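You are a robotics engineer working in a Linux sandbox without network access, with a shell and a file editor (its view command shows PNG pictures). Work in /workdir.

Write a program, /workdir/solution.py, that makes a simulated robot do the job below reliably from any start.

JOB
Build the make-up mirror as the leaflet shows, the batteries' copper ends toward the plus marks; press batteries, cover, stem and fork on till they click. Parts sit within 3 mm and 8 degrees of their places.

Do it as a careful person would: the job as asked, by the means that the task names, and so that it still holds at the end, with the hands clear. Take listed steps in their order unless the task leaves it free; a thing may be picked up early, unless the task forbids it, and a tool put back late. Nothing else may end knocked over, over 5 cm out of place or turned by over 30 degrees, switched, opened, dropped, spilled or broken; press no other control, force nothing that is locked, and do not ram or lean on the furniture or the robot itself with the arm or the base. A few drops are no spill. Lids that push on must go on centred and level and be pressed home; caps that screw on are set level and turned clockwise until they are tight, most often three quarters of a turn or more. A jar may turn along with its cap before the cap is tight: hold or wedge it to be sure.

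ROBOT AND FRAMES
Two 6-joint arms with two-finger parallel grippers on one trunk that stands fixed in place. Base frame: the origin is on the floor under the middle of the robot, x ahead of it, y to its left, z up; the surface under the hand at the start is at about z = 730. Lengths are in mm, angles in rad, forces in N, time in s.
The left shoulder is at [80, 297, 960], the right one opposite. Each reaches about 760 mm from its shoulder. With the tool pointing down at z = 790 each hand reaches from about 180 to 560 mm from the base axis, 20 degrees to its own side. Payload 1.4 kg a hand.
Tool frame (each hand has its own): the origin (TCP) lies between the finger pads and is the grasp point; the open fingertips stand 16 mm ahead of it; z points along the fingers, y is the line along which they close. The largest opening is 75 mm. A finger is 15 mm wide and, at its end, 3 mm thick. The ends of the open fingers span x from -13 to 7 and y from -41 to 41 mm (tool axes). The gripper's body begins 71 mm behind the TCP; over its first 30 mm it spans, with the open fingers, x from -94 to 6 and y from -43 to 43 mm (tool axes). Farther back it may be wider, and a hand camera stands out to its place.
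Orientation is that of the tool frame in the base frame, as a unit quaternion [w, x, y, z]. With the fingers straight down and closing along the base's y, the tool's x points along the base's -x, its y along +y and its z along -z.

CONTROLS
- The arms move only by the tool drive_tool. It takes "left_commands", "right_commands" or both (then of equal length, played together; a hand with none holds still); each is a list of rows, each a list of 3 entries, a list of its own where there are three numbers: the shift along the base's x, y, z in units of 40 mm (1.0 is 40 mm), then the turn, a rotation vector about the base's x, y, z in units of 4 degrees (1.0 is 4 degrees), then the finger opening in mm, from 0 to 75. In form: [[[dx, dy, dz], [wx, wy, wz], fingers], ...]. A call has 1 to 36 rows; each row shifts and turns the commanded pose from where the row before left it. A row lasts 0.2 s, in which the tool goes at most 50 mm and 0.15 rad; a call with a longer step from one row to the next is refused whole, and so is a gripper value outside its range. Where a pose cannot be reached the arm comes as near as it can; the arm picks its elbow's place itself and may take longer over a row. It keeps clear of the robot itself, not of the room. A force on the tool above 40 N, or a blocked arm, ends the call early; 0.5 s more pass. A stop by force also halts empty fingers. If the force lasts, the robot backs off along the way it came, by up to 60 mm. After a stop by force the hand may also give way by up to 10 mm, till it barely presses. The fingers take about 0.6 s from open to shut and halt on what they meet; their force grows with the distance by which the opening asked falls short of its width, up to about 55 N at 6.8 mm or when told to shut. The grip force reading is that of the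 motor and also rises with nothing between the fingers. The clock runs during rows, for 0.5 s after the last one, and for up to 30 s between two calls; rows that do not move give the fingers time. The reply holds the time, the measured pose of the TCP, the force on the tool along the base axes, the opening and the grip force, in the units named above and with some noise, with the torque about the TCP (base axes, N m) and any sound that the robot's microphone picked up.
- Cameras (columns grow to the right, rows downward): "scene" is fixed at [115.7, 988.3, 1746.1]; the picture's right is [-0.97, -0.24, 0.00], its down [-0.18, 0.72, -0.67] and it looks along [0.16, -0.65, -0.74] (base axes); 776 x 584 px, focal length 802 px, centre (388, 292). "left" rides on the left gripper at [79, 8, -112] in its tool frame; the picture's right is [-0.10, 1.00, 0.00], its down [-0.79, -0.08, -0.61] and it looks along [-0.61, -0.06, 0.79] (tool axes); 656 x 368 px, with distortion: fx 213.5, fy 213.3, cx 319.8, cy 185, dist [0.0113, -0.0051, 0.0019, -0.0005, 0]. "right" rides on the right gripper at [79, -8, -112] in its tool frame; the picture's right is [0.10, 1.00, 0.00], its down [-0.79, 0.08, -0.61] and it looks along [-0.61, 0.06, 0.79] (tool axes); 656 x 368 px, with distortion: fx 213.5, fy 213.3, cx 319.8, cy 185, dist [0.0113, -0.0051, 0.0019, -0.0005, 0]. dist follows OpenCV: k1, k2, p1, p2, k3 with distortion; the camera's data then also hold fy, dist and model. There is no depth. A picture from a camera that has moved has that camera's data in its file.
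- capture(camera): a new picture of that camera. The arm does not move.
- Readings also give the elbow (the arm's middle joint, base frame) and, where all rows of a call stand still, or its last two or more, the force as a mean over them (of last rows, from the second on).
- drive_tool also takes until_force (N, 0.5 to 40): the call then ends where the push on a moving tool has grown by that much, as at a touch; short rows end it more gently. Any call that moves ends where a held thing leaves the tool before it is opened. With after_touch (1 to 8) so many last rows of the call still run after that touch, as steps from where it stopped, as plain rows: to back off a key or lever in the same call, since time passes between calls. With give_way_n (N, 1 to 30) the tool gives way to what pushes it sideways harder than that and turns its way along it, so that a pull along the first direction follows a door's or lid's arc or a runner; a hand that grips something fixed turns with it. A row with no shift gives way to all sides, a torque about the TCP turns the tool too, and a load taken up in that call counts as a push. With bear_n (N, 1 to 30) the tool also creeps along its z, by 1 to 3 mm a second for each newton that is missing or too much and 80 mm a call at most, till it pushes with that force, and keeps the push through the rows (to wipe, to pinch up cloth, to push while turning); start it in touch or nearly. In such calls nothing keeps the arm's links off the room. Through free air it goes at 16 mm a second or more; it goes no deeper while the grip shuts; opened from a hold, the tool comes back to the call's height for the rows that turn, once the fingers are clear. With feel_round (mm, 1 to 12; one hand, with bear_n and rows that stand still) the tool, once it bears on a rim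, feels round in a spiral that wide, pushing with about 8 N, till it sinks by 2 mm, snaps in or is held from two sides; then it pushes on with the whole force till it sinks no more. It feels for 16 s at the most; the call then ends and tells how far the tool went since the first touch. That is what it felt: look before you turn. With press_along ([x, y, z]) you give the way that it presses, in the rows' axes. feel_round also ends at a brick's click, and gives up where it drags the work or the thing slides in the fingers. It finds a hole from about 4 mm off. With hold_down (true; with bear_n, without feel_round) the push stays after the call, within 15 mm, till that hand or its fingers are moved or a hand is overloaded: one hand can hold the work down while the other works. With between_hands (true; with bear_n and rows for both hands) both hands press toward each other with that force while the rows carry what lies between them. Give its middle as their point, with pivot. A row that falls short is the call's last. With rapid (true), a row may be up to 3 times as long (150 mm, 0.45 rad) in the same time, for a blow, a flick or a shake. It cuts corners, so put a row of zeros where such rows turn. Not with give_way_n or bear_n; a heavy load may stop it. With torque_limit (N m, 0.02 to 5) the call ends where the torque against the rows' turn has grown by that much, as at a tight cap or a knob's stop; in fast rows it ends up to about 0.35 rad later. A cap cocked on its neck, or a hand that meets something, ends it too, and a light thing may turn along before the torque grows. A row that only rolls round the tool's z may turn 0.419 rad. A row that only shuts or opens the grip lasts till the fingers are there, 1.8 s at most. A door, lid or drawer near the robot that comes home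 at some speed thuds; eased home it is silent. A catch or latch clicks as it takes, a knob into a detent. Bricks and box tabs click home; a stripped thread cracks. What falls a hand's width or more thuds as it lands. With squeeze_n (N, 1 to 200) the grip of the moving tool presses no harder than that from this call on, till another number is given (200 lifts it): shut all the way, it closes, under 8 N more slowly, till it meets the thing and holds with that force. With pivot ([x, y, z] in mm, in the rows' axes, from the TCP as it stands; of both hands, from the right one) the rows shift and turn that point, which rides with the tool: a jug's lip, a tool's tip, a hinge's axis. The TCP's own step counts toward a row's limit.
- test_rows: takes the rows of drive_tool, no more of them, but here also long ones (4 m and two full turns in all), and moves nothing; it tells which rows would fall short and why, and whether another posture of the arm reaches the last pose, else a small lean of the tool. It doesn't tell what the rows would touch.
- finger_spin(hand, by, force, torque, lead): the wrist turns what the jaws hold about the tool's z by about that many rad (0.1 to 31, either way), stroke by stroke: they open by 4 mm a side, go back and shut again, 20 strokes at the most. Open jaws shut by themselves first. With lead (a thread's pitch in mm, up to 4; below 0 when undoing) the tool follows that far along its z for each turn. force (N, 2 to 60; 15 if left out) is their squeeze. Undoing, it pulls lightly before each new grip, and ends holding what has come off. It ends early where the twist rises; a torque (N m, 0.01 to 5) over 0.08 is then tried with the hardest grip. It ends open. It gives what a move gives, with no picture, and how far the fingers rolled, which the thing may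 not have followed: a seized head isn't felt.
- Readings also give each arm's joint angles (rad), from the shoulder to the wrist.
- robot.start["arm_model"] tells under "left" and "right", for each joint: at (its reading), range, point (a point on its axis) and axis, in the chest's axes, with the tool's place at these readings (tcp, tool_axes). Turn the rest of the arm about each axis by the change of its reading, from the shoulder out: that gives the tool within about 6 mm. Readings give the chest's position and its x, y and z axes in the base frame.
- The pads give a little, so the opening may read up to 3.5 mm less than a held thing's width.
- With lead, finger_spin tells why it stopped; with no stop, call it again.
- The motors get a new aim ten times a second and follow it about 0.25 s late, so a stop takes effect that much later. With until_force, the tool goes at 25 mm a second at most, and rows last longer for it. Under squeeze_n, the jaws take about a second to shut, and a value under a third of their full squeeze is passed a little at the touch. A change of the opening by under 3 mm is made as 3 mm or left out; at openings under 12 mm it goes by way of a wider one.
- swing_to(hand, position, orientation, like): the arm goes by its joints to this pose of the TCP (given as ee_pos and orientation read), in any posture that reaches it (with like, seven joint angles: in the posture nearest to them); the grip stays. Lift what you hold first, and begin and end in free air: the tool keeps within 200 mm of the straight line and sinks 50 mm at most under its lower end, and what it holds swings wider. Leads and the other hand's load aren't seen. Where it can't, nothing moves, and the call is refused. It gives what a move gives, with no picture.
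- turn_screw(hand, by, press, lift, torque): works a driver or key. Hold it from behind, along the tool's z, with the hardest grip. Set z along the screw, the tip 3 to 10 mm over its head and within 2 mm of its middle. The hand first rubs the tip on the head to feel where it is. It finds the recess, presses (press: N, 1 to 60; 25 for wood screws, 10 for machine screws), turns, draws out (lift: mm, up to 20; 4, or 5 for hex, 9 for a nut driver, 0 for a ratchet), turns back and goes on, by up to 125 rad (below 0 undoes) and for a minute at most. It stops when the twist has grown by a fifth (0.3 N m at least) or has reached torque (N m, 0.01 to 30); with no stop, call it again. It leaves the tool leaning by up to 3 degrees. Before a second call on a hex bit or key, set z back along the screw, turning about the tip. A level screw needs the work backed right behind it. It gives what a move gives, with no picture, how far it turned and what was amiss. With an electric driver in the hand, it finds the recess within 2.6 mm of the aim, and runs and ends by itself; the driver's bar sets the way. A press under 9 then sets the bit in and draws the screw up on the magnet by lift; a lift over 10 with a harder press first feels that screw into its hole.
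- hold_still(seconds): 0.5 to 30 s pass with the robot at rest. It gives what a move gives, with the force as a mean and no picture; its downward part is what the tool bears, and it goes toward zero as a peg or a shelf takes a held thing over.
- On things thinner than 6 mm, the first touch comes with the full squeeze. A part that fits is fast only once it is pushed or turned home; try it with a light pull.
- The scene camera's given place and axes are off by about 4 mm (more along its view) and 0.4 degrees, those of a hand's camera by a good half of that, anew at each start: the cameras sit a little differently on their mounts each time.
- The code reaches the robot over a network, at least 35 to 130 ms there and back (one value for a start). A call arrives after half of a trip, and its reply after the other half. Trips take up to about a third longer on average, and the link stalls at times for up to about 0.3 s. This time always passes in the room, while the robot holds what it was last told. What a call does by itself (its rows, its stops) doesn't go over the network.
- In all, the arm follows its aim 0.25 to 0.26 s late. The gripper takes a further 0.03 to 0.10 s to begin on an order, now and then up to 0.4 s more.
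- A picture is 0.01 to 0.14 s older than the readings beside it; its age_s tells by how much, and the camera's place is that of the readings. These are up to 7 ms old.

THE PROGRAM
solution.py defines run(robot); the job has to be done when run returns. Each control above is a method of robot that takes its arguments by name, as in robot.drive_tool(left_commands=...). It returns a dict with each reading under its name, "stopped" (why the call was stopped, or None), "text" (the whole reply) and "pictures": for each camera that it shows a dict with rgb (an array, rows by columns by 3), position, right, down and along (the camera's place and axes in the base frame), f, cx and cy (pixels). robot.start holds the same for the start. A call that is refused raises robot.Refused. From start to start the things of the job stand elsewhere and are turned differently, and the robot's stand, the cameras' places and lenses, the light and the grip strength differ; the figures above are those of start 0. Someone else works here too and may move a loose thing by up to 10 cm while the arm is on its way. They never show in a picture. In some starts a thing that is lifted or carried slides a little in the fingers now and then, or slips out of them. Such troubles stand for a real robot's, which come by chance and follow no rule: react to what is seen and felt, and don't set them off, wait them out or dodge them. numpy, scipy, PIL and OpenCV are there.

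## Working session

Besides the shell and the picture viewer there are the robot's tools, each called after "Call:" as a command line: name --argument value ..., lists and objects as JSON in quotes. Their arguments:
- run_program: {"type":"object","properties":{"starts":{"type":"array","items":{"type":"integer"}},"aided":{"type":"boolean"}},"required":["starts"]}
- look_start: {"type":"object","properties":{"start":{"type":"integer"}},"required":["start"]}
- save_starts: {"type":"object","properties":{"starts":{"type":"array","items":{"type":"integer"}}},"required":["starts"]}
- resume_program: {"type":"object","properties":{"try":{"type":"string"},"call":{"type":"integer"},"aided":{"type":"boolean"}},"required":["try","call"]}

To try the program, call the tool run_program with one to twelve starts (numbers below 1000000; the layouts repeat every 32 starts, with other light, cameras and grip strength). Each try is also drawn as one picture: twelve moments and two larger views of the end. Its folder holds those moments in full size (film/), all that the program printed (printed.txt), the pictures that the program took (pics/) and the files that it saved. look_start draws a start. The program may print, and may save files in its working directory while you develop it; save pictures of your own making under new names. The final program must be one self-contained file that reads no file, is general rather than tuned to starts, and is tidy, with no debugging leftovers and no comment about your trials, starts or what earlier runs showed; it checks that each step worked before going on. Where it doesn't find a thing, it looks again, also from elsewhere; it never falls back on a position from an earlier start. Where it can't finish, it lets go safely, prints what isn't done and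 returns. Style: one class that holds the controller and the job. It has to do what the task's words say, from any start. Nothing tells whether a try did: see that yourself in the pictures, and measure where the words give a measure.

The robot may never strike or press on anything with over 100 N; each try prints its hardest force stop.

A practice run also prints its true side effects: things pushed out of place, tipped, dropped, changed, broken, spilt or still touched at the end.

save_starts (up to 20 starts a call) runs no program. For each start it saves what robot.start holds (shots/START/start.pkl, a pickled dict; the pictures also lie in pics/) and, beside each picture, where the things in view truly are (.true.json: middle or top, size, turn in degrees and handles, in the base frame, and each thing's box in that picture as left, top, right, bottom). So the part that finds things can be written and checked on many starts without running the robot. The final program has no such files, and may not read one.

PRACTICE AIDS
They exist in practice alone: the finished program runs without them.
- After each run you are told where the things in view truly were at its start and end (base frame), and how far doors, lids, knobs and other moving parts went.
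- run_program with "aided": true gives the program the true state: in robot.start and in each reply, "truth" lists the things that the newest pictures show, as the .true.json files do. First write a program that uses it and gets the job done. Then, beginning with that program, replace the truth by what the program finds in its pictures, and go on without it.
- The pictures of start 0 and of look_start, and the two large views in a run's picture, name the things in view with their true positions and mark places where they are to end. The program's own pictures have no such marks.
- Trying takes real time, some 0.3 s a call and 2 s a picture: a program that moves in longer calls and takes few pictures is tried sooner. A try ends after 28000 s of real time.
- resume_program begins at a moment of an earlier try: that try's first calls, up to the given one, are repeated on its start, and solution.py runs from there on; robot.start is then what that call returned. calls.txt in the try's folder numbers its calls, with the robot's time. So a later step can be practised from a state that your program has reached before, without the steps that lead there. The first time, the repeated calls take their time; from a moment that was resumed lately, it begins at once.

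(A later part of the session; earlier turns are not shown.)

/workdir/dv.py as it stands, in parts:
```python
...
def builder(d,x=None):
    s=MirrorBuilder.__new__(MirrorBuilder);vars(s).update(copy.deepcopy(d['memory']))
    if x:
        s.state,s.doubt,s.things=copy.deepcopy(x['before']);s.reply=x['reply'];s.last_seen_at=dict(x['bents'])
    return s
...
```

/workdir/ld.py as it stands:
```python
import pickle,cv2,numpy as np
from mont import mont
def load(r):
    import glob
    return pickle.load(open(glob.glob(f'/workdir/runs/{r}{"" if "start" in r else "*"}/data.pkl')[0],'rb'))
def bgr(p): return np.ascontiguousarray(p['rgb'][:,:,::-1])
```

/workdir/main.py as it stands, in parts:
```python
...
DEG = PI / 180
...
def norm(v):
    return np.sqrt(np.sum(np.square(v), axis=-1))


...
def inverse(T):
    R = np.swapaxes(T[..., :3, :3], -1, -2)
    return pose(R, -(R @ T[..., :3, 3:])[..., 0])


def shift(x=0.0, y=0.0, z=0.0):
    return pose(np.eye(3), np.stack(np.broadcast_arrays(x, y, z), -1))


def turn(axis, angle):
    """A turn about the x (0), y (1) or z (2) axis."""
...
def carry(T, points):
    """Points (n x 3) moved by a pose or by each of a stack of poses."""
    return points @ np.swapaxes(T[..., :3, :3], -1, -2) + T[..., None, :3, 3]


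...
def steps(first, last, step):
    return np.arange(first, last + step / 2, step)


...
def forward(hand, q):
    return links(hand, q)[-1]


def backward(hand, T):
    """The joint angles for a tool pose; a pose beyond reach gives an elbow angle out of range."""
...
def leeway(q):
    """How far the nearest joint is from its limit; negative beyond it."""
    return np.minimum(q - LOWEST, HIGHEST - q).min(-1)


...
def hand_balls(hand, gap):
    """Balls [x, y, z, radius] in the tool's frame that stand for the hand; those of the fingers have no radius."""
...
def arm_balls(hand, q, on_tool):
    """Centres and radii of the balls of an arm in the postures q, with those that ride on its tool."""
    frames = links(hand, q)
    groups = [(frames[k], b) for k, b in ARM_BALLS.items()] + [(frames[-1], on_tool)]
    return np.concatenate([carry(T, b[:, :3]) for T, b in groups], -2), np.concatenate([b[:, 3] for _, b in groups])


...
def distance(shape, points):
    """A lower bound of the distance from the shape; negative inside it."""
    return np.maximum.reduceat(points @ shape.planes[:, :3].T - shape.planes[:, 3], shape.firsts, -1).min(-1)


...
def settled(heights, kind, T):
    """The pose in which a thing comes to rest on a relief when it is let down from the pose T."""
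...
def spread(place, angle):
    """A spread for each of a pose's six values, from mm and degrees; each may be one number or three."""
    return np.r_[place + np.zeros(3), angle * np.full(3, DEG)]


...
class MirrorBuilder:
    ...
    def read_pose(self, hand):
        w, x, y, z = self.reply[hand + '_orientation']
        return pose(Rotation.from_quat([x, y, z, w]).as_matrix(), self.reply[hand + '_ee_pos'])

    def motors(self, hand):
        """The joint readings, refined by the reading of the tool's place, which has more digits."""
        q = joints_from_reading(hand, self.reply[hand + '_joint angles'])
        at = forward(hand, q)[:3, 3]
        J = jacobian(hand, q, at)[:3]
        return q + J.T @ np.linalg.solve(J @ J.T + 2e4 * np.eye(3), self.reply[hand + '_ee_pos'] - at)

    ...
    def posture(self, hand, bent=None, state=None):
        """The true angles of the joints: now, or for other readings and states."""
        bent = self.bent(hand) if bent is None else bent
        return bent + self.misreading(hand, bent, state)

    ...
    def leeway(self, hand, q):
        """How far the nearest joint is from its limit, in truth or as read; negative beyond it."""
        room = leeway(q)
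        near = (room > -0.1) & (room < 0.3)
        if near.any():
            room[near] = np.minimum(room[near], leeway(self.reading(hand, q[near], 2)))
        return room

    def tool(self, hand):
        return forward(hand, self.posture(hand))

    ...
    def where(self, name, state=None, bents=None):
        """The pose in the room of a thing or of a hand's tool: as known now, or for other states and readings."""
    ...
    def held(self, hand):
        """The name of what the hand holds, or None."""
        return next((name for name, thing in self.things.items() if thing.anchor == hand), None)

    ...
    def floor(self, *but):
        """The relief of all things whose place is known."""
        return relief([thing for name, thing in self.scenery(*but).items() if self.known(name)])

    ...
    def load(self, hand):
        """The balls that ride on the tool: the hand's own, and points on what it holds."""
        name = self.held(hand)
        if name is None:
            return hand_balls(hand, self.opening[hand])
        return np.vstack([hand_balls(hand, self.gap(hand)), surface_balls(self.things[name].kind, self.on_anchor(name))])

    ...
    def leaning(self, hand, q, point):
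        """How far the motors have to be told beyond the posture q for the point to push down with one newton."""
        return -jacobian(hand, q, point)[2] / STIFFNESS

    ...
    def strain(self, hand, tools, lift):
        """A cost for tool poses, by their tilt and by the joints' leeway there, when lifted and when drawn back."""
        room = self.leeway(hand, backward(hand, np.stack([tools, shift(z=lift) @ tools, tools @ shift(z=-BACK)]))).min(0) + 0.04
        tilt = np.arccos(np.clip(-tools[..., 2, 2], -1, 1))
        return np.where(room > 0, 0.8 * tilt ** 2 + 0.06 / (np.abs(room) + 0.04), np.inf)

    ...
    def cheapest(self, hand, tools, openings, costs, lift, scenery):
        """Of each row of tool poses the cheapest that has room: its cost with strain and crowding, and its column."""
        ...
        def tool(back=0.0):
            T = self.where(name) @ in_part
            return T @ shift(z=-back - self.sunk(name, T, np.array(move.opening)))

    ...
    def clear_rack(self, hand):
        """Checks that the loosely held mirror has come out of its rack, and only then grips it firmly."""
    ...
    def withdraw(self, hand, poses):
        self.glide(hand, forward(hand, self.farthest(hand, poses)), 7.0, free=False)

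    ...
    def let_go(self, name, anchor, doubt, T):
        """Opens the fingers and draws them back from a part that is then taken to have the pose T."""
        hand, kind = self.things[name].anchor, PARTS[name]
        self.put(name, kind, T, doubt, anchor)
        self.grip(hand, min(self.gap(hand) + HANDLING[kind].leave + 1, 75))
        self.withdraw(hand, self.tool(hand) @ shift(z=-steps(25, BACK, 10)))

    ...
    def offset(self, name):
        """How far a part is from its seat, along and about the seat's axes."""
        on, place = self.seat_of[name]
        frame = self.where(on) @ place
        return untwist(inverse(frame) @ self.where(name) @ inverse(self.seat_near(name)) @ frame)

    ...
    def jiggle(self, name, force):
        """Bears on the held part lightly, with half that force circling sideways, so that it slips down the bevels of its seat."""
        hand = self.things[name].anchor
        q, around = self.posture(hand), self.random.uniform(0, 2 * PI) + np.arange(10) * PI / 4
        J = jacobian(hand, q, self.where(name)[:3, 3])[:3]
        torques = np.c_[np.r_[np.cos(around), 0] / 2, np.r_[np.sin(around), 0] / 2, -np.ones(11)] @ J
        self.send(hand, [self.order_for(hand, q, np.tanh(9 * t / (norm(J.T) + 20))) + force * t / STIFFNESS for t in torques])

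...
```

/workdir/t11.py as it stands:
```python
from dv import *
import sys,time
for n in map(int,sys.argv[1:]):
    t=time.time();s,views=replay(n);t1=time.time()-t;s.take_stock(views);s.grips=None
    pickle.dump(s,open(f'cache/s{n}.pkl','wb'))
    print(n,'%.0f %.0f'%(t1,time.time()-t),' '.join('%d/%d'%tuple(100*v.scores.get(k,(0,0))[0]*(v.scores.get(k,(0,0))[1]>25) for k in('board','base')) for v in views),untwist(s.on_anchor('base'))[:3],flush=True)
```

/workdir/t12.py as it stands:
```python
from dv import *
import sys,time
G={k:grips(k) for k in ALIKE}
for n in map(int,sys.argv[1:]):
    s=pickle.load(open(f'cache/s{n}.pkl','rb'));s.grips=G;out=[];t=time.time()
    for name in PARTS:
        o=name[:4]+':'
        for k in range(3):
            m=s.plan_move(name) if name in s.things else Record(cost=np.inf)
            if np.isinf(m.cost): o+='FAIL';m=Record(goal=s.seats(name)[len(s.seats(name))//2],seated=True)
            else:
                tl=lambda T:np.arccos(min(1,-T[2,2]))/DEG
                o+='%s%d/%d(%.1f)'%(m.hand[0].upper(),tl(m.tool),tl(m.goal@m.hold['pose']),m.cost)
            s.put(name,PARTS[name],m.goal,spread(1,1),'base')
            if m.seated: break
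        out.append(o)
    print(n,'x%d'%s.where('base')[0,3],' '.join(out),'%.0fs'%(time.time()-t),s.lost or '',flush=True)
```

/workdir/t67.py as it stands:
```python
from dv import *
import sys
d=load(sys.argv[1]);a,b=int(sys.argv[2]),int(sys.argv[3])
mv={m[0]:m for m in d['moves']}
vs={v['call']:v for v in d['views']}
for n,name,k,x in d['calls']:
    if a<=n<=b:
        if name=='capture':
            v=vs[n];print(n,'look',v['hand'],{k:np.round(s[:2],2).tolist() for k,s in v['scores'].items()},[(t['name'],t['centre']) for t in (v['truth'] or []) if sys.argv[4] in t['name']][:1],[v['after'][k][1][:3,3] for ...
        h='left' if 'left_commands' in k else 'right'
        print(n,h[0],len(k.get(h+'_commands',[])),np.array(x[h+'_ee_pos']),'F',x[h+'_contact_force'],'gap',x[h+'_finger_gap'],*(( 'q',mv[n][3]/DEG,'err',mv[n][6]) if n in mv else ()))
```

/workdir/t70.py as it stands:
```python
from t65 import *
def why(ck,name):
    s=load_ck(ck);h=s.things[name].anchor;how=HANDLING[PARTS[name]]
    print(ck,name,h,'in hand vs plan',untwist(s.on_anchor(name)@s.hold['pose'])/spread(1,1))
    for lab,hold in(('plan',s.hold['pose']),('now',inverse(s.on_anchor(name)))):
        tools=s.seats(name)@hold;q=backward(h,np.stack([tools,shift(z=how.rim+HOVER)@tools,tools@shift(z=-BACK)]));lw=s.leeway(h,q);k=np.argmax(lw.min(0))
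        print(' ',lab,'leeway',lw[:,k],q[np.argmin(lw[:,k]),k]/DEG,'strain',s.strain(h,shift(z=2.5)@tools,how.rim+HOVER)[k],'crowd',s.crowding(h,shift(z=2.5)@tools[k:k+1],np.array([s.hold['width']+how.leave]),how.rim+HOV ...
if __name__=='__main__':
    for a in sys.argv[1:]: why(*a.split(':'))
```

```bash
cd /workdir && cat > t71.py <<'EOF'
from dv import *
import sys
np.set_printoptions(precision=1)
d=load(sys.argv[1]);h=sys.argv[2];a,b=int(sys.argv[3]),int(sys.argv[4])
for n,hh,path,q,trail,free,err in d['moves']:
    if hh[0]==h and a<=n<=b: print(n,len(path),(q-path[-1])/DEG,'trail',trail[:6]/DEG,err)
EOF
python t71.py 035_start140 l 100 196; echo; python t71.py 035_start96 r 236 316; python - <<'EOF'
from dv import *
d=load('035_start96')
for n,name,k,x in d['calls']:
    if n in(296,297,298,299,300): print(n,name,x['right_ee_pos'],x['left_ee_pos'],x['left_joint angles'],[l for l in x['text'].split('\n') if not l.startswith(('left_','right_','chest','time'))])
EOF
```

```text
101 5 [-0.  -0.7  1.  -0.4  0.2 -0.1] trail [-0.   0.1 -0.6  0.1  0.1  0. ] [-0.6  0.7  1.9]
103 2 [ 0.  -0.3 -0.7 -0.6  0.1  0.1] trail [-0.   0.2 -0.6  0.1  0.1  0. ] [ 5.9 -2.2  6.7]
104 1 [-0.  -0.2  1.2 -1.  -0.  -0. ] trail [-0.   0.2 -0.6  0.1  0.1  0. ] [-0.9  0.3 -3.6]
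105 1 [ 0.  -0.1 -0.  -0.2 -0.  -0.2] trail [-0.   0.2 -0.6  0.1  0.1  0. ] [ 1.2 -0.4  0.8]
106 1 [ 0.  -0.  -0.   0.1  0.  -0.5] trail [-0.   0.2 -0.6  0.1  0.1  0. ] [0.5 0.4 0.5]
107 4 [ 0.2 -0.8 -0.5  0.4  0.1  0.7] trail [-0.   0.2 -0.6  0.1  0.1  0. ] [3.2 0.4 9.7]
109 3 [ 0.   0.   1.3 -1.2 -0.2 -0.1] trail [-0.   0.2 -0.6  0.1  0.1  0. ] [-0.8  0.  -5.5]
113 1 [-0.1 -0.2  1.1 -0.6  0.3 -0. ] trail [-0.   0.2 -0.9  0.3  0.1  0. ] [-2.   1.1 -3.6]
114 1 [ 0.1 -1.1  1.1 -1.   0.  -0. ] trail [-0.   0.2 -0.9  0.3  0.1  0. ] [2.  0.6 4.8]
115 1 [-0.4 -0.2  1.4 -0.9  0.4  0.1] trail [-0.   0.2 -0.9  0.3  0.1  0. ] [-2.9 -1.1 -4.3]
116 1 [ 0.3 -0.5  0.7 -0.4  0.1 -0.3] trail [-0.   0.2 -0.9  0.3  0.1  0. ] [1.5 3.2 0.8]
117 1 [-0.1 -0.   0.   0.   0.4 -0.2] trail [-0.   0.2 -0.9  0.3  0.1  0. ] [ 0.1  0.3 -0.1]
118 5 [-0.1 -0.6  0.8 -0.4 -0.  -0.1] trail [-0.   0.2 -0.9  0.3  0.1  0. ] [-1.1 -0.9  1.7]
119 3 [ 0.1 -1.   0.8 -0.1 -0.  -0. ] trail [-0.   0.2 -0.9  0.3  0.1  0. ] [0.1 0.7 5.3]
126 7 [ 0.3 -0.   0.8 -0.4 -0.  -0.4] trail [-0.   0.2 -0.9  0.3  0.1  0. ] [-0.1  3.  -3.3]
148 24 [-0.3  0.4 -1.   0.5  0.5  0.2] trail [-0.   0.2 -0.9  0.3  0.1  0. ] [1.3 0.9 3. ]
184 26 [ 0.9  0.7 -1.2  0.5 -1.1 -1.8] trail [-0.   0.2 -0.9  0.3  0.1  0. ] [7.4 1.3 0.7]
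186 9 [ 0.9  0.8 -1.7  1.2 -1.  -1.5] trail [-0.2 -0.2 -0.6  0.   0.4  0.2] [7.8 0.8 1. ]
188 2 [ 0.8  0.7 -1.6  0.5 -0.8 -1.6] trail [-0.2 -0.2 -0.6 -0.1  0.4  0.2] [ 9.1 -0.4  2.2]
189 1 [ 0.7  0.  -1.   0.5 -0.4 -1.2] trail [-0.2 -0.2 -0.6 -0.1  0.4  0.2] [8.1 0.7 4.5]
190 1 [ 0.6 -0.1 -0.7  0.4 -0.5 -0.8] trail [-0.2 -0.2 -0.6 -0.1  0.4  0.2] [5.7 0.5 3.8]
191 1 [ 0.3  0.  -1.4  0.5 -0.2 -0.9] trail [-0.2 -0.2 -0.6 -0.1  0.4  0.2] [ 7.3 -3.6  6.8]
192 1 [ 0.5  0.  -1.4  0.1 -0.7 -0.6] trail [-0.2 -0.2 -0.6 -0.1  0.4  0.2] [ 8.2 -3.8  7.5]
193 6 [ 0.6  0.2 -1.1  0.2 -0.6 -1.3] trail [-0.2 -0.2 -0.6 -0.1  0.4  0.2] [ 7.6 -0.9  3.8]
195 4 [ 0.4  0.6 -1.4  0.4 -0.1 -0.6] trail [-0.2 -0.2 -0.6 -0.1  0.4  0.2] [ 6.8 -1.3  1.5]

242 7 [-0.2 -0.2  1.  -1.   0.2  0.7] trail [-0.  -0.  -0.   0.  -0.2  0.2] [ 0.8 -2.2 -3. ]
254 45 [-0.2 -0.1  0.2 -0.2 -0.2  0.6] trail [-0.  -0.  -0.   0.  -0.2  0.2] [-1.5 -1.5 -0.5]
260 25 [ 0.2  0.7 -0.4  0.4 -0.4  0.4] trail [-0.  -0.  -0.   0.  -0.2  0.2] [ 0.2  0.7 -5.5]
276 25 [-0.2 -0.  -0.1 -0.   0.1  0.8] trail [-0.  -0.  -0.   0.  -0.2  0.2] [-0.6 -1.3  0.7]
302 19 [-0.7  0.1  0.1 -0.3 -0.8  1.7] trail [-0.  -0.  -0.   0.  -0.2  0.2] [ 3.3 -7.5 -2.4]
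304 16 [-0.   0.6 -1.8  0.6 -1.4  0.6] trail [-0.  -0.  -0.   0.  -0.2  0.2] [ 5.5 -2.6 -1.7]
306 13 [-0.5  1.2 -1.9  0.6 -0.8  1.3] trail [-0.  -0.  -0.   0.  -0.2  0.2] [ 6.2 -4.2 -1.5]
308 31 [-1.1  2.3 -3.5  3.3  0.8  2.9] trail [-0.  -0.  -0.   0.  -0.2  0.2] [ 3.4 -6.2 -1.6]
310 9 [-1.   2.1 -3.6  3.1  0.9  2.7] trail [ 0.2 -0.7 -0.  -0.4 -0.2 -0.1] [ 5.1 -4.9  0.2]
312 2 [-0.5  1.3 -2.9  2.2  0.2  1.2] trail [ 0.2 -0.7 -0.  -0.4 -0.4 -0.1] [ 4.5 -2.6  2.2]
313 1 [-0.5 -0.  -3.1  2.6  0.5  1.1] trail [ 0.2 -0.7 -0.  -0.4 -0.4 -0.1] [ 6.  -1.7 14.2]
314 1 [-0.2  1.7 -2.2  1.8  0.1  1.7] trail [ 0.2 -0.7 -0.  -0.4 -0.4 -0.1] [ 1.9 -1.2 -3.4]
315 1 [-0.5  0.9 -4.1  3.1  0.6  1.5] trail [ 0.2 -0.7 -0.  -0.4 -0.4 -0.1] [ 6.7 -1.5 11.2]
316 1 [-0.4  2.5 -4.3  3.9  0.2  1.6] trail [ 0.2 -0.7 -0.  -0.4 -0.4 -0.1] [ 0.7 -2.3 -1. ]
296 drive_tool [252.5, -482.4, 1046.2] [500.7, -76.5, 832.5] [0.637, 1.161, 0.0, 0.654, 0.916, 1.159, -0.709] ["left joints allow a turn about the tool's z of: [1.222, -0.524]"]
297 drive_tool [252.5, -482.4, 1046.2] [497.8, -79.4, 848.2] [0.651, 1.281, 0.0, 0.344, 1.133, 1.192, -0.661] ["left hand out of reach, approached as far as the arm can: row 1 (row 1: the arm can't take that pose from this posture; short by 8.0 mm and 0.017 rad)", "left joints allow a turn about the tool's z of: [0.0, 0.0]"]
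298 swing_to [252.5, -482.4, 1046.2] [494.5, -78.9, 844.9] [0.653, 1.265, 0.0, 0.386, 1.119, 1.187, -0.667] []
299 drive_tool [252.5, -482.4, 1046.2] [495.8, -76.8, 842.4] [0.646, 1.25, 0.0, 0.428, 1.093, 1.175, -0.677] ["left joints allow a turn about the tool's z of: [1.396, 0.0]"]
300 drive_tool [252.3, -482.3, 1045.8] [518.9, -25.4, 928.1] [0.524, 0.969, 0.0, 0.668, 1.096, 1.035, -1.049] ["left joints allow a turn about the tool's z of: [0.873, -0.349]", 'stopped in row 7 (left hand): the held thing left the tool; the commanded pose is now the measured one']
```

```bash
cd /workdir && ./ed <<'EOF'
@@ d_motion
[[[[     def take_over(self, hand): ...     def leaning(self, hand, q, point):
    def take_over(self, hand):
        """After rows that did not run as told, makes the pose that the tool has its commanded one. A stop does so for both hands."""
        for h in HANDS if self.reply['stopped'] else [hand]:
            self.commanded[h], self.order[h] = self.read_pose(h), backward(h, self.read_pose(h))
        if not self.reply['stopped']:
            with suppress(self.robot.Refused):
                self.reply = self.robot.swing_to(hand=hand, position=self.reply[hand + '_ee_pos'], orientation=self.reply[hand + '_orientation'])

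]]]]
@@ b_shapes
[[[[ # For each kind of part: the lift ... PRESSES = (3
# For each kind of part: the lift that frees it where it starts; the heights over its seat at which it meets the rim, below
# which the seat has caught it and below which it is in as far as it goes without force; how much wider than it the fingers
# open to take it and to let it go; how hard they squeeze; its weight; the height in it at which it is pressed, if it
# clicks; how hard it may be pressed while it is held.
HANDLING = {kind: Record(**dict(zip('frees rim caught rests take leave squeeze weight top bears'.split(), values))) for kind, values in {
    'battery': (8, 10, 6.8, 5.5, 18, 7, 45, 0.25, 7, 33),
    'cover': (8, 14, 9.5, 5.5, 20, 14, 25, 0.3, 24, 23),
    'dish': (8, 6, 3.6, 1.6, 18, 14, 15, 0.3, None, 0),
    'stem': (8, 15, 9.5, 5, 24, 16, 200, 1.0, 99, 23),
    'fork': (8, 15, 9.5, 5, 22, 16, 200, 0.9, 26, 0),
    'mirror': (24, 22, 14, 3.5, 22, 18, 50, 1.4, None, 0)}.items()}
]]]]
@@ f_plan
<<<<
        room = self.leeway(hand, backward(hand, np.stack([tools, shift(z=lift) @ tools, tools @ shift(z=-BACK)]))).min(0) + 0.04
====
        stops = np.stack([tools, shift(z=lift) @ tools, tools @ shift(z=-25 if self.held(hand) else -BACK)])
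        room = self.leeway(hand, backward(hand, stops)).min(0) + 0.04
>>>>
<<<<
        return self.cheapest(hand, tools, openings, np.where(fine
====
        if seated and name in MISHOLDS and not self.held(hand):
            for in_part, in_tool in MISHOLDS[name]:
                awkward += np.isinf(self.strain(hand, places[None] @ in_part @ holds['pose'][:, None] @ in_tool, how.rim))
        return self.cheapest(hand, tools, openings, np.where(fine
>>>>
<<<<
DETOUR + 1.2 and kind in RESTS and
====
DETOUR + 1.2 and kind != 'mirror' and
>>>>
@@ b_shapes
<<<<
HOVER = 12.0
====

# How a part may well come to lie in the fingers otherwise than planned: turns in its own frame and in the tool's.
MISHOLDS = {'stem': [(turn(2, a * DEG), np.eye(4)) for a in (-8, 8)], 'fork': [(np.eye(4), turn(1, a * DEG)) for a in (-4, 4)]}
HOVER = 12.0
>>>>
@@ g_hand
<<<<
        self.withdraw(hand, shift(z=how.frees + steps(0, 20, 5)) @ self.tool(hand))
        if kind == 'mirror':
            self.clear_rack(hand)
====
        try:
            self.withdraw(hand, shift(z=how.frees + steps(0, 20, 5)) @ self.tool(hand))
        finally:
            if self.held(hand) == 'mirror':
                self.clear_rack(hand)
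>>>>
<<<<
            if self.offset(name)[2] > 5.5:
                self.jiggle(name, 4)
            if self.offset(name)[2] < 7:
====
            if self.offset(name)[2] > how.rests:
                self.jiggle(name, 4)
            if self.offset(name)[2] < how.rests + 1.5:
>>>>
<<<<
        T = self.where(name)
        self.let_go(name, 'board', spread((2, 2, 1), 3), T if name == 'mirror' else settled(self.floor(), PARTS[name], T))
====
        if name == 'mirror':
            self.jiggle(name, 4)
        T = self.where(name)
        self.let_go(name, 'board', spread((2, 2, 1), 3), T if name == 'mirror' else settled(self.floor(), PARTS[name], T))
>>>>
<<<<
    def sits_within(self, name, aside, height, degrees):
        off = self.offset(name)
        return norm(off[:2]) < aside and abs(off[2]) < height and norm(off[3:]) < degrees * DEG
====
    def sits_within(self, name, place, angle):
        return (np.abs(self.offset(name)) < spread(place, angle)).all()
>>>>
<<<<
self.sits_within(name, 2.5, 2.8, 7.5):
====
self.sits_within(name, (3, 3, 2.5), (7.8, 2, 2) if kind == 'mirror' else (3, 3, 180)):
>>>>
@@ h_job
<<<<
self.sits_within(name, 4, 8, 12)
====
self.sits_within(name, (4, 4, 8), 12)
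>>>>
EOF
export OMP_NUM_THREADS=1 OPENBLAS_NUM_THREADS=1; python t12.py 0 1 10 2>&1 | cut -c1-250
```

```text
0 x422 firs:L10/0(2.8) seco:L0/0(1.0) cove:L15/16(0.7) dish:R9/10(0.3) stem:R8/12(4.7)L50/40(2.0) fork:L17/80(5.7) mirr:L36/36(1.8) 5s 
1 x448 firs:L1/0(1.0) seco:L0/0(0.9) cove:L0/0(0.3) dish:R2/10(0.2) stem:L41/50(2.8) fork:L5/10(6.0)L30/59(3.5) mirr:R24/24(1.6) 5s 
10 x465 firs:L30/0(6.8)L12/12(1.1) seco:L15/12(2.1) cove:L11/24(0.8) dish:R1/0(0.3) stem:R55/40(3.2) fork:L13/80(4.2) mirr:R24/24(1.4) 5s 
```

Call:
run_program --starts '[97,98,99,100]' --aided true

```text
start 97: the program ran to its end; ended at 480 s after 241 calls; force stops 0; side effects: none; picture: runs/036_start97/film.png
truly, at the start (base frame, mm): earring dish middle [423.0, -381.0, 746.0], turned -29.0 degrees; round mirror middle [540.0, -238.0, 799.0], turned -84.0 degrees; battery middle [436.0, 231.0, 747.0], turned 6.0 degrees; battery middle [436.0, 136.0, 747.0], turned 44.0 degrees; battery cover middle [274.0, 255.0, 752.0], turned 9.0 degrees; mirror stem middle [376.0, -216.0, 754.0], turned 0.0 degrees; mirror fork middle [506.0, 305.0, 749.0], turned 82.0 degrees; mirror base middle [450.0, -22.0, 758.0], turned -84.0 degrees; blue work board middle [430.0, -24.0, 766.0], turned -84.0 degrees
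truly, at the end (base frame, mm): earring dish middle [457.0, -86.0, 774.0], turned 83.0 degrees; round mirror middle [450.0, -21.0, 934.0], turned -84.0 degrees; battery cover middle [443.0, 42.0, 774.0], turned -83.0 degrees; mirror stem middle [450.0, -22.0, 812.0], turned 96.0 degrees; mirror fork middle [450.0, -22.0, 896.0], turned 96.0 degrees
+Pfirs +Pseco +Pcove +dish +Pstem +Pfork +mirr dish  real 900 cpu 37

start 98: the program ran to its end; ended at 587 s after 279 calls; force stops 0; side effects: none; picture: runs/036_start98/film.png
truly, at the start (base frame, mm): earring dish middle [262.0, -217.0, 752.0], turned 79.0 degrees; round mirror middle [445.0, -153.0, 799.0], turned -89.0 degrees; battery middle [209.0, 253.0, 747.0], turned 17.0 degrees; battery middle [468.0, 133.0, 747.0], turned 41.0 degrees; battery cover middle [260.0, 339.0, 752.0], turned -176.0 degrees; mirror stem middle [385.0, -149.0, 754.0], turned 70.0 degrees; mirror fork middle [487.0, 315.0, 749.0], turned -15.0 degrees; mirror base middle [375.0, 70.0, 758.0], turned -89.0 degrees; blue work board middle [355.0, 70.0, 766.0], turned -89.0 degrees
truly, at the end (base frame, mm): earring dish middle [376.0, 6.0, 774.0], turned 13.0 degrees; round mirror middle [375.0, 71.0, 934.0], turned -89.0 degrees; battery cover middle [374.0, 135.0, 774.0], turned 91.0 degrees; mirror stem middle [375.0, 71.0, 812.0], turned 92.0 degrees; mirror fork middle [375.0, 71.0, 896.0], turned -89.0 degrees
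+Pfirs +Pseco +Pcove +dish +Pstem [184 fork slipped out of the fingers]~+Pfork +mirr dish  real 1127 cpu 48

start 99: the program ran to its end; ended at 543 s after 267 calls; force stops 0; side effects: none; picture: runs/036_start99/film.png
truly, at the start (base frame, mm): earring dish middle [280.0, -259.0, 752.0], turned -34.0 degrees; round mirror middle [502.0, -166.0, 799.0], turned -84.0 degrees; battery middle [502.0, 151.0, 747.0], turned 95.0 degrees; battery middle [302.0, 363.0, 747.0], turned -108.0 degrees; battery cover middle [260.0, 94.0, 752.0], turned -179.0 degrees; mirror stem middle [247.0, -143.0, 749.0], turned -137.0 degrees; mirror fork middle [479.0, 261.0, 751.0], turned 139.0 degrees; mirror base middle [412.0, 51.0, 758.0], turned -84.0 degrees; blue work board middle [392.0, 48.0, 766.0], turned -84.0 degrees
truly, at the end (base frame, mm): earring dish middle [420.0, -13.0, 774.0], turned 99.0 degrees; round mirror middle [412.0, 50.0, 934.0], turned -85.0 degrees; battery cover middle [405.0, 114.0, 774.0], turned 96.0 degrees; mirror stem middle [412.0, 51.0, 812.0], turned -175.0 degrees; mirror fork middle [412.0, 51.0, 896.0], turned 95.0 degrees
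+Pfirs +Pseco +Pcove +dish [140 left arm was held up]~+Pstem +Pfork +mirr dish  real 1042 cpu 46

start 100: the program ran to its end; ended at 549 s after 275 calls; force stops 0; side effects: none; picture: runs/036_start100/film.png
truly, at the start (base frame, mm): earring dish middle [427.0, -185.0, 752.0], turned -70.0 degrees; round mirror middle [560.0, -115.0, 799.0], turned -87.0 degrees; battery middle [323.0, 345.0, 747.0], turned -179.0 degrees; battery middle [336.0, 183.0, 747.0], turned -20.0 degrees; battery cover middle [466.0, 365.0, 752.0], turned -179.0 degrees; mirror stem middle [514.0, -111.0, 754.0], turned -19.0 degrees; mirror fork middle [591.0, 392.0, 751.0], turned -58.0 degrees; mirror base middle [485.0, 107.0, 758.0], turned -87.0 degrees; blue work board middle [465.0, 106.0, 766.0], turned -87.0 degrees
truly, at the end (base frame, mm): earring dish middle [487.0, 42.0, 774.0], turned 5.0 degrees; round mirror middle [485.0, 107.0, 934.0], turned -87.0 degrees; battery cover middle [482.0, 170.0, 774.0], turned 93.0 degrees; mirror stem middle [485.0, 106.0, 812.0], turned 4.0 degrees; mirror fork middle [485.0, 106.0, 896.0], turned 93.0 degrees
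+Pfirs +Pseco +Pcove +dish ~+Pstem ~+Pfork +mirr dish  real 1054 cpu 47
```

```bash
cd /workdir; grep -h -B1 TEXT runs/036*/log.txt | cut -c1-200; cat > chk.py <<'EOF'
"""true places of the parts relative to the base, last seen; counts"""
from dv import *
import sys
for r in sorted(glob.glob('runs/%s*'%sys.argv[1])):
    try: d=load(r[5:])
    except Exception: print(r,'no data');continue
    base=None;bat=None
    for v in d['views']:
        T=v['truth'] or [];b=[t for t in T if t['name']=='mirror base']
        if b: base=b[0]
        c=[t for t in T if t['name']=='battery' and base and norm(np.array(t['centre'])-base['centre'])<75]
        if len(c)==2: bat=(base,c,v['call'])
    B=shift(*bat[0]['centre'])@turn(2,bat[0]['turn']*DEG) if bat and 'turn' in bat[0] else None
    if B is None: print(bat and bat[0]);continue
    print(r[5:],[(np.rint(carry(inverse(B),np.array([t['centre']]))[0]).tolist(),(t['turn']-bat[0]['turn']+180)%360-180) for t in bat[1]],bat[2])
EOF
python chk.py 036 | cut -c1-300;  python t67.py 036_start99 134 143 'mirror stem' | cut -c1-190
```

```text
  173 plan fork l w10 tilt 26 70 cost 4.2 seat
   184 TEXT ['stopped in row 13 (left hand): the held thing left the tool; the commanded pose is now the measured one']
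--
  133 plan stem l w18 tilt 9 10 cost 4.5 spot
   139 TEXT ["left hand out of reach, approached as far as the arm can: row 5 (row 5: the arm would meet the robot's body; short by 5.0 mm and 0.0 rad)"]
{'name': 'mirror base', 'centre': [485.0, 106.0, 758.0], 'size': [210.0, 110.0, 37.0], 'yaw': -87.0, 'tilt': 0, 'foot_top_z': [740.0, 777.0]}
{'name': 'mirror base', 'centre': [450.0, -22.0, 758.0], 'size': [210.0, 110.0, 37.0], 'yaw': -84.0, 'tilt': 0, 'foot_top_z': [740.0, 777.0]}
{'name': 'mirror base', 'centre': [375.0, 71.0, 758.0], 'size': [210.0, 110.0, 37.0], 'yaw': -89.0, 'tilt': 0, 'foot_top_z': [740.0, 777.0]}
{'name': 'mirror base', 'centre': [412.0, 51.0, 758.0], 'size': [210.0, 110.0, 37.0], 'yaw': -84.0, 'tilt': 0, 'foot_top_z': [740.0, 777.0]}
134 r 28 [ 255.1 -470.4 1041.6] F [0.8, -0.5, 1.4] gap 0.0 q [-42.71 -12.12 100.52  68.64  -0.25  -0.26] err [-0.45  1.35  1.63]
135 l 30 [ 234.5 -138.1  824.6] F [-0.6, 3.2, 0.2] gap 42.4 q [-60.7   48.95  72.9   50.93  -5.68  53.76] err [-3.19  1.18 -0.87]
136 look left {'board': [0.74, 119.0], 'base': [0.51, 238.33], 'stem': [0.45, 158.0]} [('mirror stem', [247.0, -143.0, 749.0])] [array([ 502.55, -164.24,  799.  ]), array([ 296.13, -146.65, 
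137 l 10 [ 237.1 -145.7  784.7] F [-1.1, 2.6, 0.2] gap 42.4 q [-60.72  54.26  72.7   45.8   -6.03  54.57] err [-0.09  0.94 -0.16]
138 look left {'board': [0.73, 81.0], 'base': [0.52, 230.82], 'stem': [0.43, 183.69]} [('mirror stem', [247.0, -143.0, 749.0])] [array([ 502.58, -164.21,  799.  ]), array([ 295.91, -146.67, 
139 l 6 [ 235.2 -148.5  764.4] F [-1.0, 2.5, 0.2] gap 42.4
140 r 0 [ 255.1 -470.1 1041.6] F [1.2, -1.0, 0.6] gap 0.0
141 l 8 [ 239.8 -141.4  810.8] F [0.6, -1.2, -1.2] gap 42.4 q [-60.56  51.18  72.39  49.09  -5.66  54.61] err [ 0.33 -1.66  0.82]
142 l 28 [ 254.   482.2 1048. ] F [1.4, 1.3, 1.7] gap 42.4 q [ 42.88 -11.67 100.36  68.66   0.25   0.29] err [-0.19 -0.07  0.52]
143 r 16 [ 240.5 -167.6  817.6] F [0.3, -0.6, 0.3] gap 42.1 q [ 16.99  15.42 133.57  34.12  22.22 -15.98] err [-0.4  -0.46  0.6 ]
```

```bash
cd /workdir && sed -i "s/\['turn'\]/['yaw']/g; s/'turn' in/'yaw' in/" chk.py && python chk.py 036 && cat > t72.py <<'EOF'
from t65 import *
d=load(sys.argv[1]);n=int(sys.argv[2]);h=sys.argv[3];s=builder(d)
x=[c for c in d['calls'] if c[0]==n][0][3];s.reply=x;qr=s.motors(h)
for lab,q in(('read',qr),('true',s.posture(h,qr))):
    c,r=arm_balls(h,q,hand_balls(h,s.gap(h)));dd=distance(SHAPES['stand'],c)-r
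    for k in np.argsort(dd)[:3]: print(lab,c[k],r[k],dd[k],carry(inverse(forward(h,q)),c[k][None]))
EOF
python t72.py 036_start99 139 left
```

```text
036_start100 [([-65.0, -13.0, 15.0], 0.0), ([-64.0, 13.0, 15.0], 0.0)] 274
036_start97 [([-64.0, 13.0, 15.0], 0.0), ([-65.0, -12.0, 15.0], 0.0)] 240
036_start98 [([-64.0, 13.0, 15.0], 0.0), ([-63.0, -13.0, 15.0], 0.0)] 278
036_start99 [([-64.0, -13.0, 15.0], 0.0), ([-64.0, 13.0, 15.0], 0.0)] 266
read [ 153.84 -108.52  882.95] 18.0 18.94669213927034 [[  87.    8. -121.]]
read [ 170.6  -111.76  882.96] 9.0 27.957804908086814 [[  70.      6.44 -121.  ]]
read [ 185.39 -114.62  882.97] 9.0 27.967610292336644 [[  55.      5.06 -121.  ]]
true [ 161.58 -104.41  880.9 ] 18.0 16.9049464155255 [[  87.    8. -121.]]
true [ 178.32 -107.76  881.13] 9.0 26.13383199064708 [[  70.      6.44 -121.  ]]
true [ 193.09 -110.72  881.34] 9.0 26.335789851048617 [[  55.      5.06 -121.  ]]
```

Call:
run_program --starts '[101,103,104,105]' --aided true

```text
start 101: the program ran to its end; ended at 672 s after 357 calls; force stops 0; side effects: none; picture: runs/037_start101/film.png
truly, at the start (base frame, mm): earring dish middle [390.0, -326.0, 752.0], turned 154.0 degrees; round mirror middle [564.0, -251.0, 799.0], turned -87.0 degrees; battery middle [511.0, 131.0, 747.0], turned -168.0 degrees; battery middle [587.0, 32.0, 747.0], turned -66.0 degrees; battery cover middle [347.0, 9.0, 752.0], turned 113.0 degrees; mirror stem middle [352.0, -177.0, 754.0], turned 7.0 degrees; mirror fork middle [543.0, 244.0, 750.0], turned 99.0 degrees; blue work board middle [469.0, -30.0, 766.0], turned -87.0 degrees; mirror base middle [489.0, -29.0, 758.0], turned -87.0 degrees
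truly, at the end (base frame, mm): earring dish middle [492.0, -92.0, 774.0], turned -122.0 degrees; round mirror middle [489.0, -28.0, 934.0], turned -88.0 degrees; battery cover middle [487.0, 35.0, 774.0], turned 93.0 degrees; mirror stem middle [490.0, -29.0, 812.0], turned -177.0 degrees; mirror fork middle [490.0, -29.0, 896.0], turned 92.0 degrees
~+Pfirs ~+Pseco +Pcove +dish +Pstem [209 fork slipped out of the fingers]~-+Pfork -----+mirr dish  real 1378 cpu 66

start 103: the program ran to its end; ended at 497 s after 243 calls; force stops 0; side effects: none; picture: runs/037_start103/film.png
truly, at the start (base frame, mm): earring dish middle [471.0, -295.0, 752.0], turned 22.0 degrees; round mirror middle [567.0, -257.0, 799.0], turned -84.0 degrees; battery middle [529.0, 173.0, 747.0], turned 61.0 degrees; battery middle [561.0, 27.0, 747.0], turned 67.0 degrees; battery cover middle [265.0, 192.0, 749.0], turned -4.0 degrees; mirror stem middle [431.0, -235.0, 754.0], turned -5.0 degrees; mirror fork middle [323.0, 68.0, 749.0], turned -5.0 degrees; mirror base middle [477.0, -40.0, 758.0], turned -84.0 degrees; blue work board middle [457.0, -42.0, 766.0], turned -84.0 degrees
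truly, at the end (base frame, mm): earring dish middle [485.0, -103.0, 774.0], turned 103.0 degrees; round mirror middle [477.0, -39.0, 934.0], turned -84.0 degrees; battery cover middle [470.0, 24.0, 774.0], turned -84.0 degrees; mirror stem middle [477.0, -40.0, 812.0], turned -83.0 degrees; mirror fork middle [477.0, -40.0, 896.0], turned 97.0 degrees
+Pfirs +Pseco +Pcove +dish +Pstem +Pfork +mirr dish  real 967 cpu 46

start 104: the program ran to its end; ended at 714 s after 365 calls; force stops 0; side effects: none; picture: runs/037_start104/film.png
truly, at the start (base frame, mm): earring dish middle [295.0, -201.0, 749.0], turned -69.0 degrees; round mirror middle [533.0, -116.0, 799.0], turned -84.0 degrees; battery middle [555.0, 184.0, 747.0], turned -17.0 degrees; battery middle [262.0, 145.0, 737.0], turned -88.0 degrees; battery cover middle [321.0, 200.0, 752.0], turned -84.0 degrees; mirror stem middle [689.0, -31.0, 744.0], turned 34.0 degrees; mirror fork middle [387.0, 284.0, 751.0], turned -65.0 degrees; mirror base middle [446.0, 101.0, 758.0], turned -84.0 degrees; blue work board middle [426.0, 99.0, 766.0], turned -84.0 degrees
truly, at the end (base frame, mm): earring dish middle [453.0, 38.0, 774.0], turned 17.0 degrees; round mirror middle [446.0, 102.0, 934.0], turned -84.0 degrees; battery cover middle [440.0, 165.0, 774.0], turned -85.0 degrees; mirror stem middle [446.0, 101.0, 812.0], turned 95.0 degrees; mirror fork middle [446.0, 101.0, 896.0], turned 95.0 degrees; blue work board middle [426.0, 99.0, 766.0], turned -84.0 degrees; mirror base middle [446.0, 101.0, 758.0], turned -84.0 degrees; make-up mirror leaflet middle [743.0, 226.0, 863.0], turned -81.0 degrees
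+Pfirs ~+Pseco +Pcove +dish ~+Pstem ~+Pfork ------[324 mirror does not go into its seat]+mirr dish  real 1477 cpu 72

start 105: the program ran to its end; ended at 549 s after 271 calls; force stops 0; side effects: none; picture: runs/037_start105/film.png
truly, at the start (base frame, mm): earring dish middle [346.0, -416.0, 748.0], turned -28.0 degrees; round mirror middle [491.0, -297.0, 799.0], turned -89.0 degrees; battery middle [195.0, 125.0, 737.0], turned 127.0 degrees; battery middle [377.0, 155.0, 747.0], turned 179.0 degrees; battery cover middle [270.0, -14.0, 752.0], turned -73.0 degrees; mirror stem middle [517.0, -126.0, 754.0], turned 137.0 degrees; mirror fork middle [287.0, 244.0, 746.0], turned -24.0 degrees; mirror base middle [421.0, -73.0, 758.0], turned -89.0 degrees; blue work board middle [401.0, -73.0, 766.0], turned -89.0 degrees
truly, at the end (base frame, mm): earring dish middle [419.0, -136.0, 774.0], turned 86.0 degrees; round mirror middle [419.0, -72.0, 934.0], turned 89.0 degrees; battery cover middle [419.0, -8.0, 774.0], turned -90.0 degrees; mirror stem middle [419.0, -72.0, 812.0], turned 88.0 degrees; mirror fork middle [419.0, -72.0, 896.0], turned 89.0 degrees; blue work board middle [401.0, -74.0, 766.0], turned -89.0 degrees; mirror base middle [419.0, -72.0, 758.0], turned -90.0 degrees
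~+Pfirs +Pseco +Pcove +dish +Pstem +Pfork +mirr dish  real 1161 cpu 55
```

```bash
cd /workdir && for r in 101 104; do sed -n '/fork DONE/,$p' runs/037_start$r/log.txt | cut -c1-200; done; grep -B1 -A7 TEXT runs/037_start101/log.txt | cut -c1-160; cat tr.py; cat sv.py
```

```text
  286 fork DONE  t=530
  286 plan mirror r w14 tilt 30 30 cost 2.1 seat
  297 upset mirror [ 6.3  0.3 -5.5 -0.  -9.6  0.1] 0.55
  303 upset mirror [ 0.1 -0.3 -8.5 -0.3 -6.6  0.4] 0.37
  307 peck False t0(1.0 0.1 26.9) (-2.5 0.5 23.6) j(-0.8 0.4 23.4)
  313 peck False t0(0.4 0.5 28.8) (-2.6 -0.1 23.4) j(-2.4 0.0 23.0)
  321 peck False t1(1.0 0.3 27.8) (0.3 0.5 22.2) j(-1.6 -0.8 22.1) j(-0.9 -0.4 21.8)
  322 upset mirror [ 1.7  0.3  7.2  0.4  5.  -0.5] 0.42
  329 peck False t0(-0.6 -0.5 28.4) (-2.3 -0.5 13.7) (-4.5 -0.7 13.3) j(-4.0 -0.2 13.4)
  337 peck False t1(-0.9 -1.8 26.1) (-1.9 -1.4 12.5) (-2.0 -0.3 13.4) j(-2.7 -1.6 13.4)
  339 upset mirror [ 1.1  0.5 -1.2  0.5  7.3 -0. ] 0.43
  343 peck True t1(-2.2 1.3 28.7) (-1.4 -0.8 12.5) (-2.1 -1.5 0.4)
  352 mirror DONE [-1.1 -0.6  0.1  0.2 -0.  -0.1] t=653
  356 dish DONE [-0.1 -0.4  0.5  0.1  0.2  0. ] t=666
  251 fork DONE  t=485
  251 plan mirror r w14 tilt 42 41 cost 2.4 seat
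  271 upset mirror [  0.5   1.7 -16.5   1.4 -16.2  -1.1] 0.34
  277 peck False t2(-0.4 -0.3 27.3) (-3.3 -0.2 19.4) j(-4.5 -1.1 13.7)
  285 peck False t2(-0.2 -0.3 28.0) (-3.0 0.1 18.4) j(-4.5 -1.2 11.0)
  292 peck False t0(-1.4 0.6 30.9) (-1.0 1.4 20.6) j(-0.6 1.0 20.4) j(-0.6 1.0 20.4)
  301 peck False t2(-1.1 1.0 30.4) (-2.9 1.2 17.0) j(-4.9 0.0 9.8)
  307 peck False t1(-1.6 -1.1 29.8) (-4.1 0.1 17.4)
  316 peck False t4(-2.6 1.5 28.2) (-4.2 1.0 15.3)
  324 TROUBLE the mirror does not go into its seat
  331 spot mirror True [ 535.  -113.8  799.8]
  331 plan mirror l w14 tilt 47 47 cost 2.7 seat
  349 upset mirror [ 2.9  0.2 -1.1  0.4 -0.4 -0.1] 0.38
  352 peck True t0(-0.8 0.4 27.3) (-0.5 0.5 9.6) (-0.3 0.9 0.1)
  361 mirror DONE [-0.1  0.5 -0.2 -0.1  0.2  0.4] t=704
  365 dish DONE [-0.2  0.7  0.7  0.1 -0.  -0.1] t=714
  202 plan fork l w10 tilt 5 10 cost 6.8 spot
   209 TEXT ['stopped in row 6 (left hand): the held thing left the tool; the commanded pose is now the measured one']
  209 TROUBLE the fork slipped out of the fingers
  217 spot fork True [543.7 235.6 752. ]
  217 plan fork l w10 tilt 16 19 cost 6.7 spot
  227 plan fork l w10 tilt False 19 cost 6.3 spot
  234 plan fork l w10 tilt 3 90 cost 6.4 seat
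  260 peck False t4(-0.7 -0.4 22.0) (-1.2 0.1 13.6) j(-1.4 -0.3 13.6) j(-2.0 -1.1 14.4)
  269 peck True t4(-1.2 -2.7 19.1) (-0.1 -0.7 6.6) (-0.4 0.4 2.2)
"""tr.py run name a b: estimate against truth, in the base's frame"""
from dv import *
import sys
d=load(sys.argv[1]);n=sys.argv[2];np.set_printoptions(precision=1)
for x in d['views']:
    if int(sys.argv[3])<=x['call']<=int(sys.argv[4]) and n in x.get('after',{}):
        k,T=x['after'][n];t=[t for t in x['truth'] or [] if t['name'].endswith(k)];c=carry(T,((SHAPES[k].low+SHAPES[k].high)/2)[None])[0]
        t=min(t,key=lambda t:norm(c-t['centre'])) if t else None
        print(x['call'],x['hand'][0],' '.join('%s%.2f'%(m[:3],s[0]) for m,s in x['scores'].items()),'est',c,'tilt %.0f yaw %.0f'%(np.arccos(min(1,T[2,2]))/DEG,np.arctan2(T[1,0],T[0,0])/DEG),t and ('err',c-t['centre'],t.get('tilt'),t.get('yaw')),'gap',x['gaps'][x['hand']])
"""sv.py run first last [zoom] [plain]: the views of a run between two calls, with the model drawn in"""
from dv import *
import sys
d=load(sys.argv[1]);a,b=int(sys.argv[2]),int(sys.argv[3]);k=float(sys.argv[4]) if len(sys.argv)>4 else 2;ims=[];lab=[]
for x in d['views']:
    if a<=x['call']<=b:
        v=revive(d,x);names=[n for n in list(v.names)+['base','board'] if n in v.after]
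        items=[(n,SHAPES[v.after[n][0]],v.after[n][1],(0,0,255) if n in v.names else (0,255,0)) for n in names]
        at=middle_of(*v.after[names[0]]) if names else None
        ims.append(draw(v,[] if len(sys.argv)>5 else items,k,(500,400) if k>1 else None,at));lab.append('%d %s '%(v.call,v.hand[0])+' '.join('%s%.2f'%(n[:3],s[0]) for n,s in v.scores.items()))
save(ims,3 if k>1 else 2,1,lab)
```

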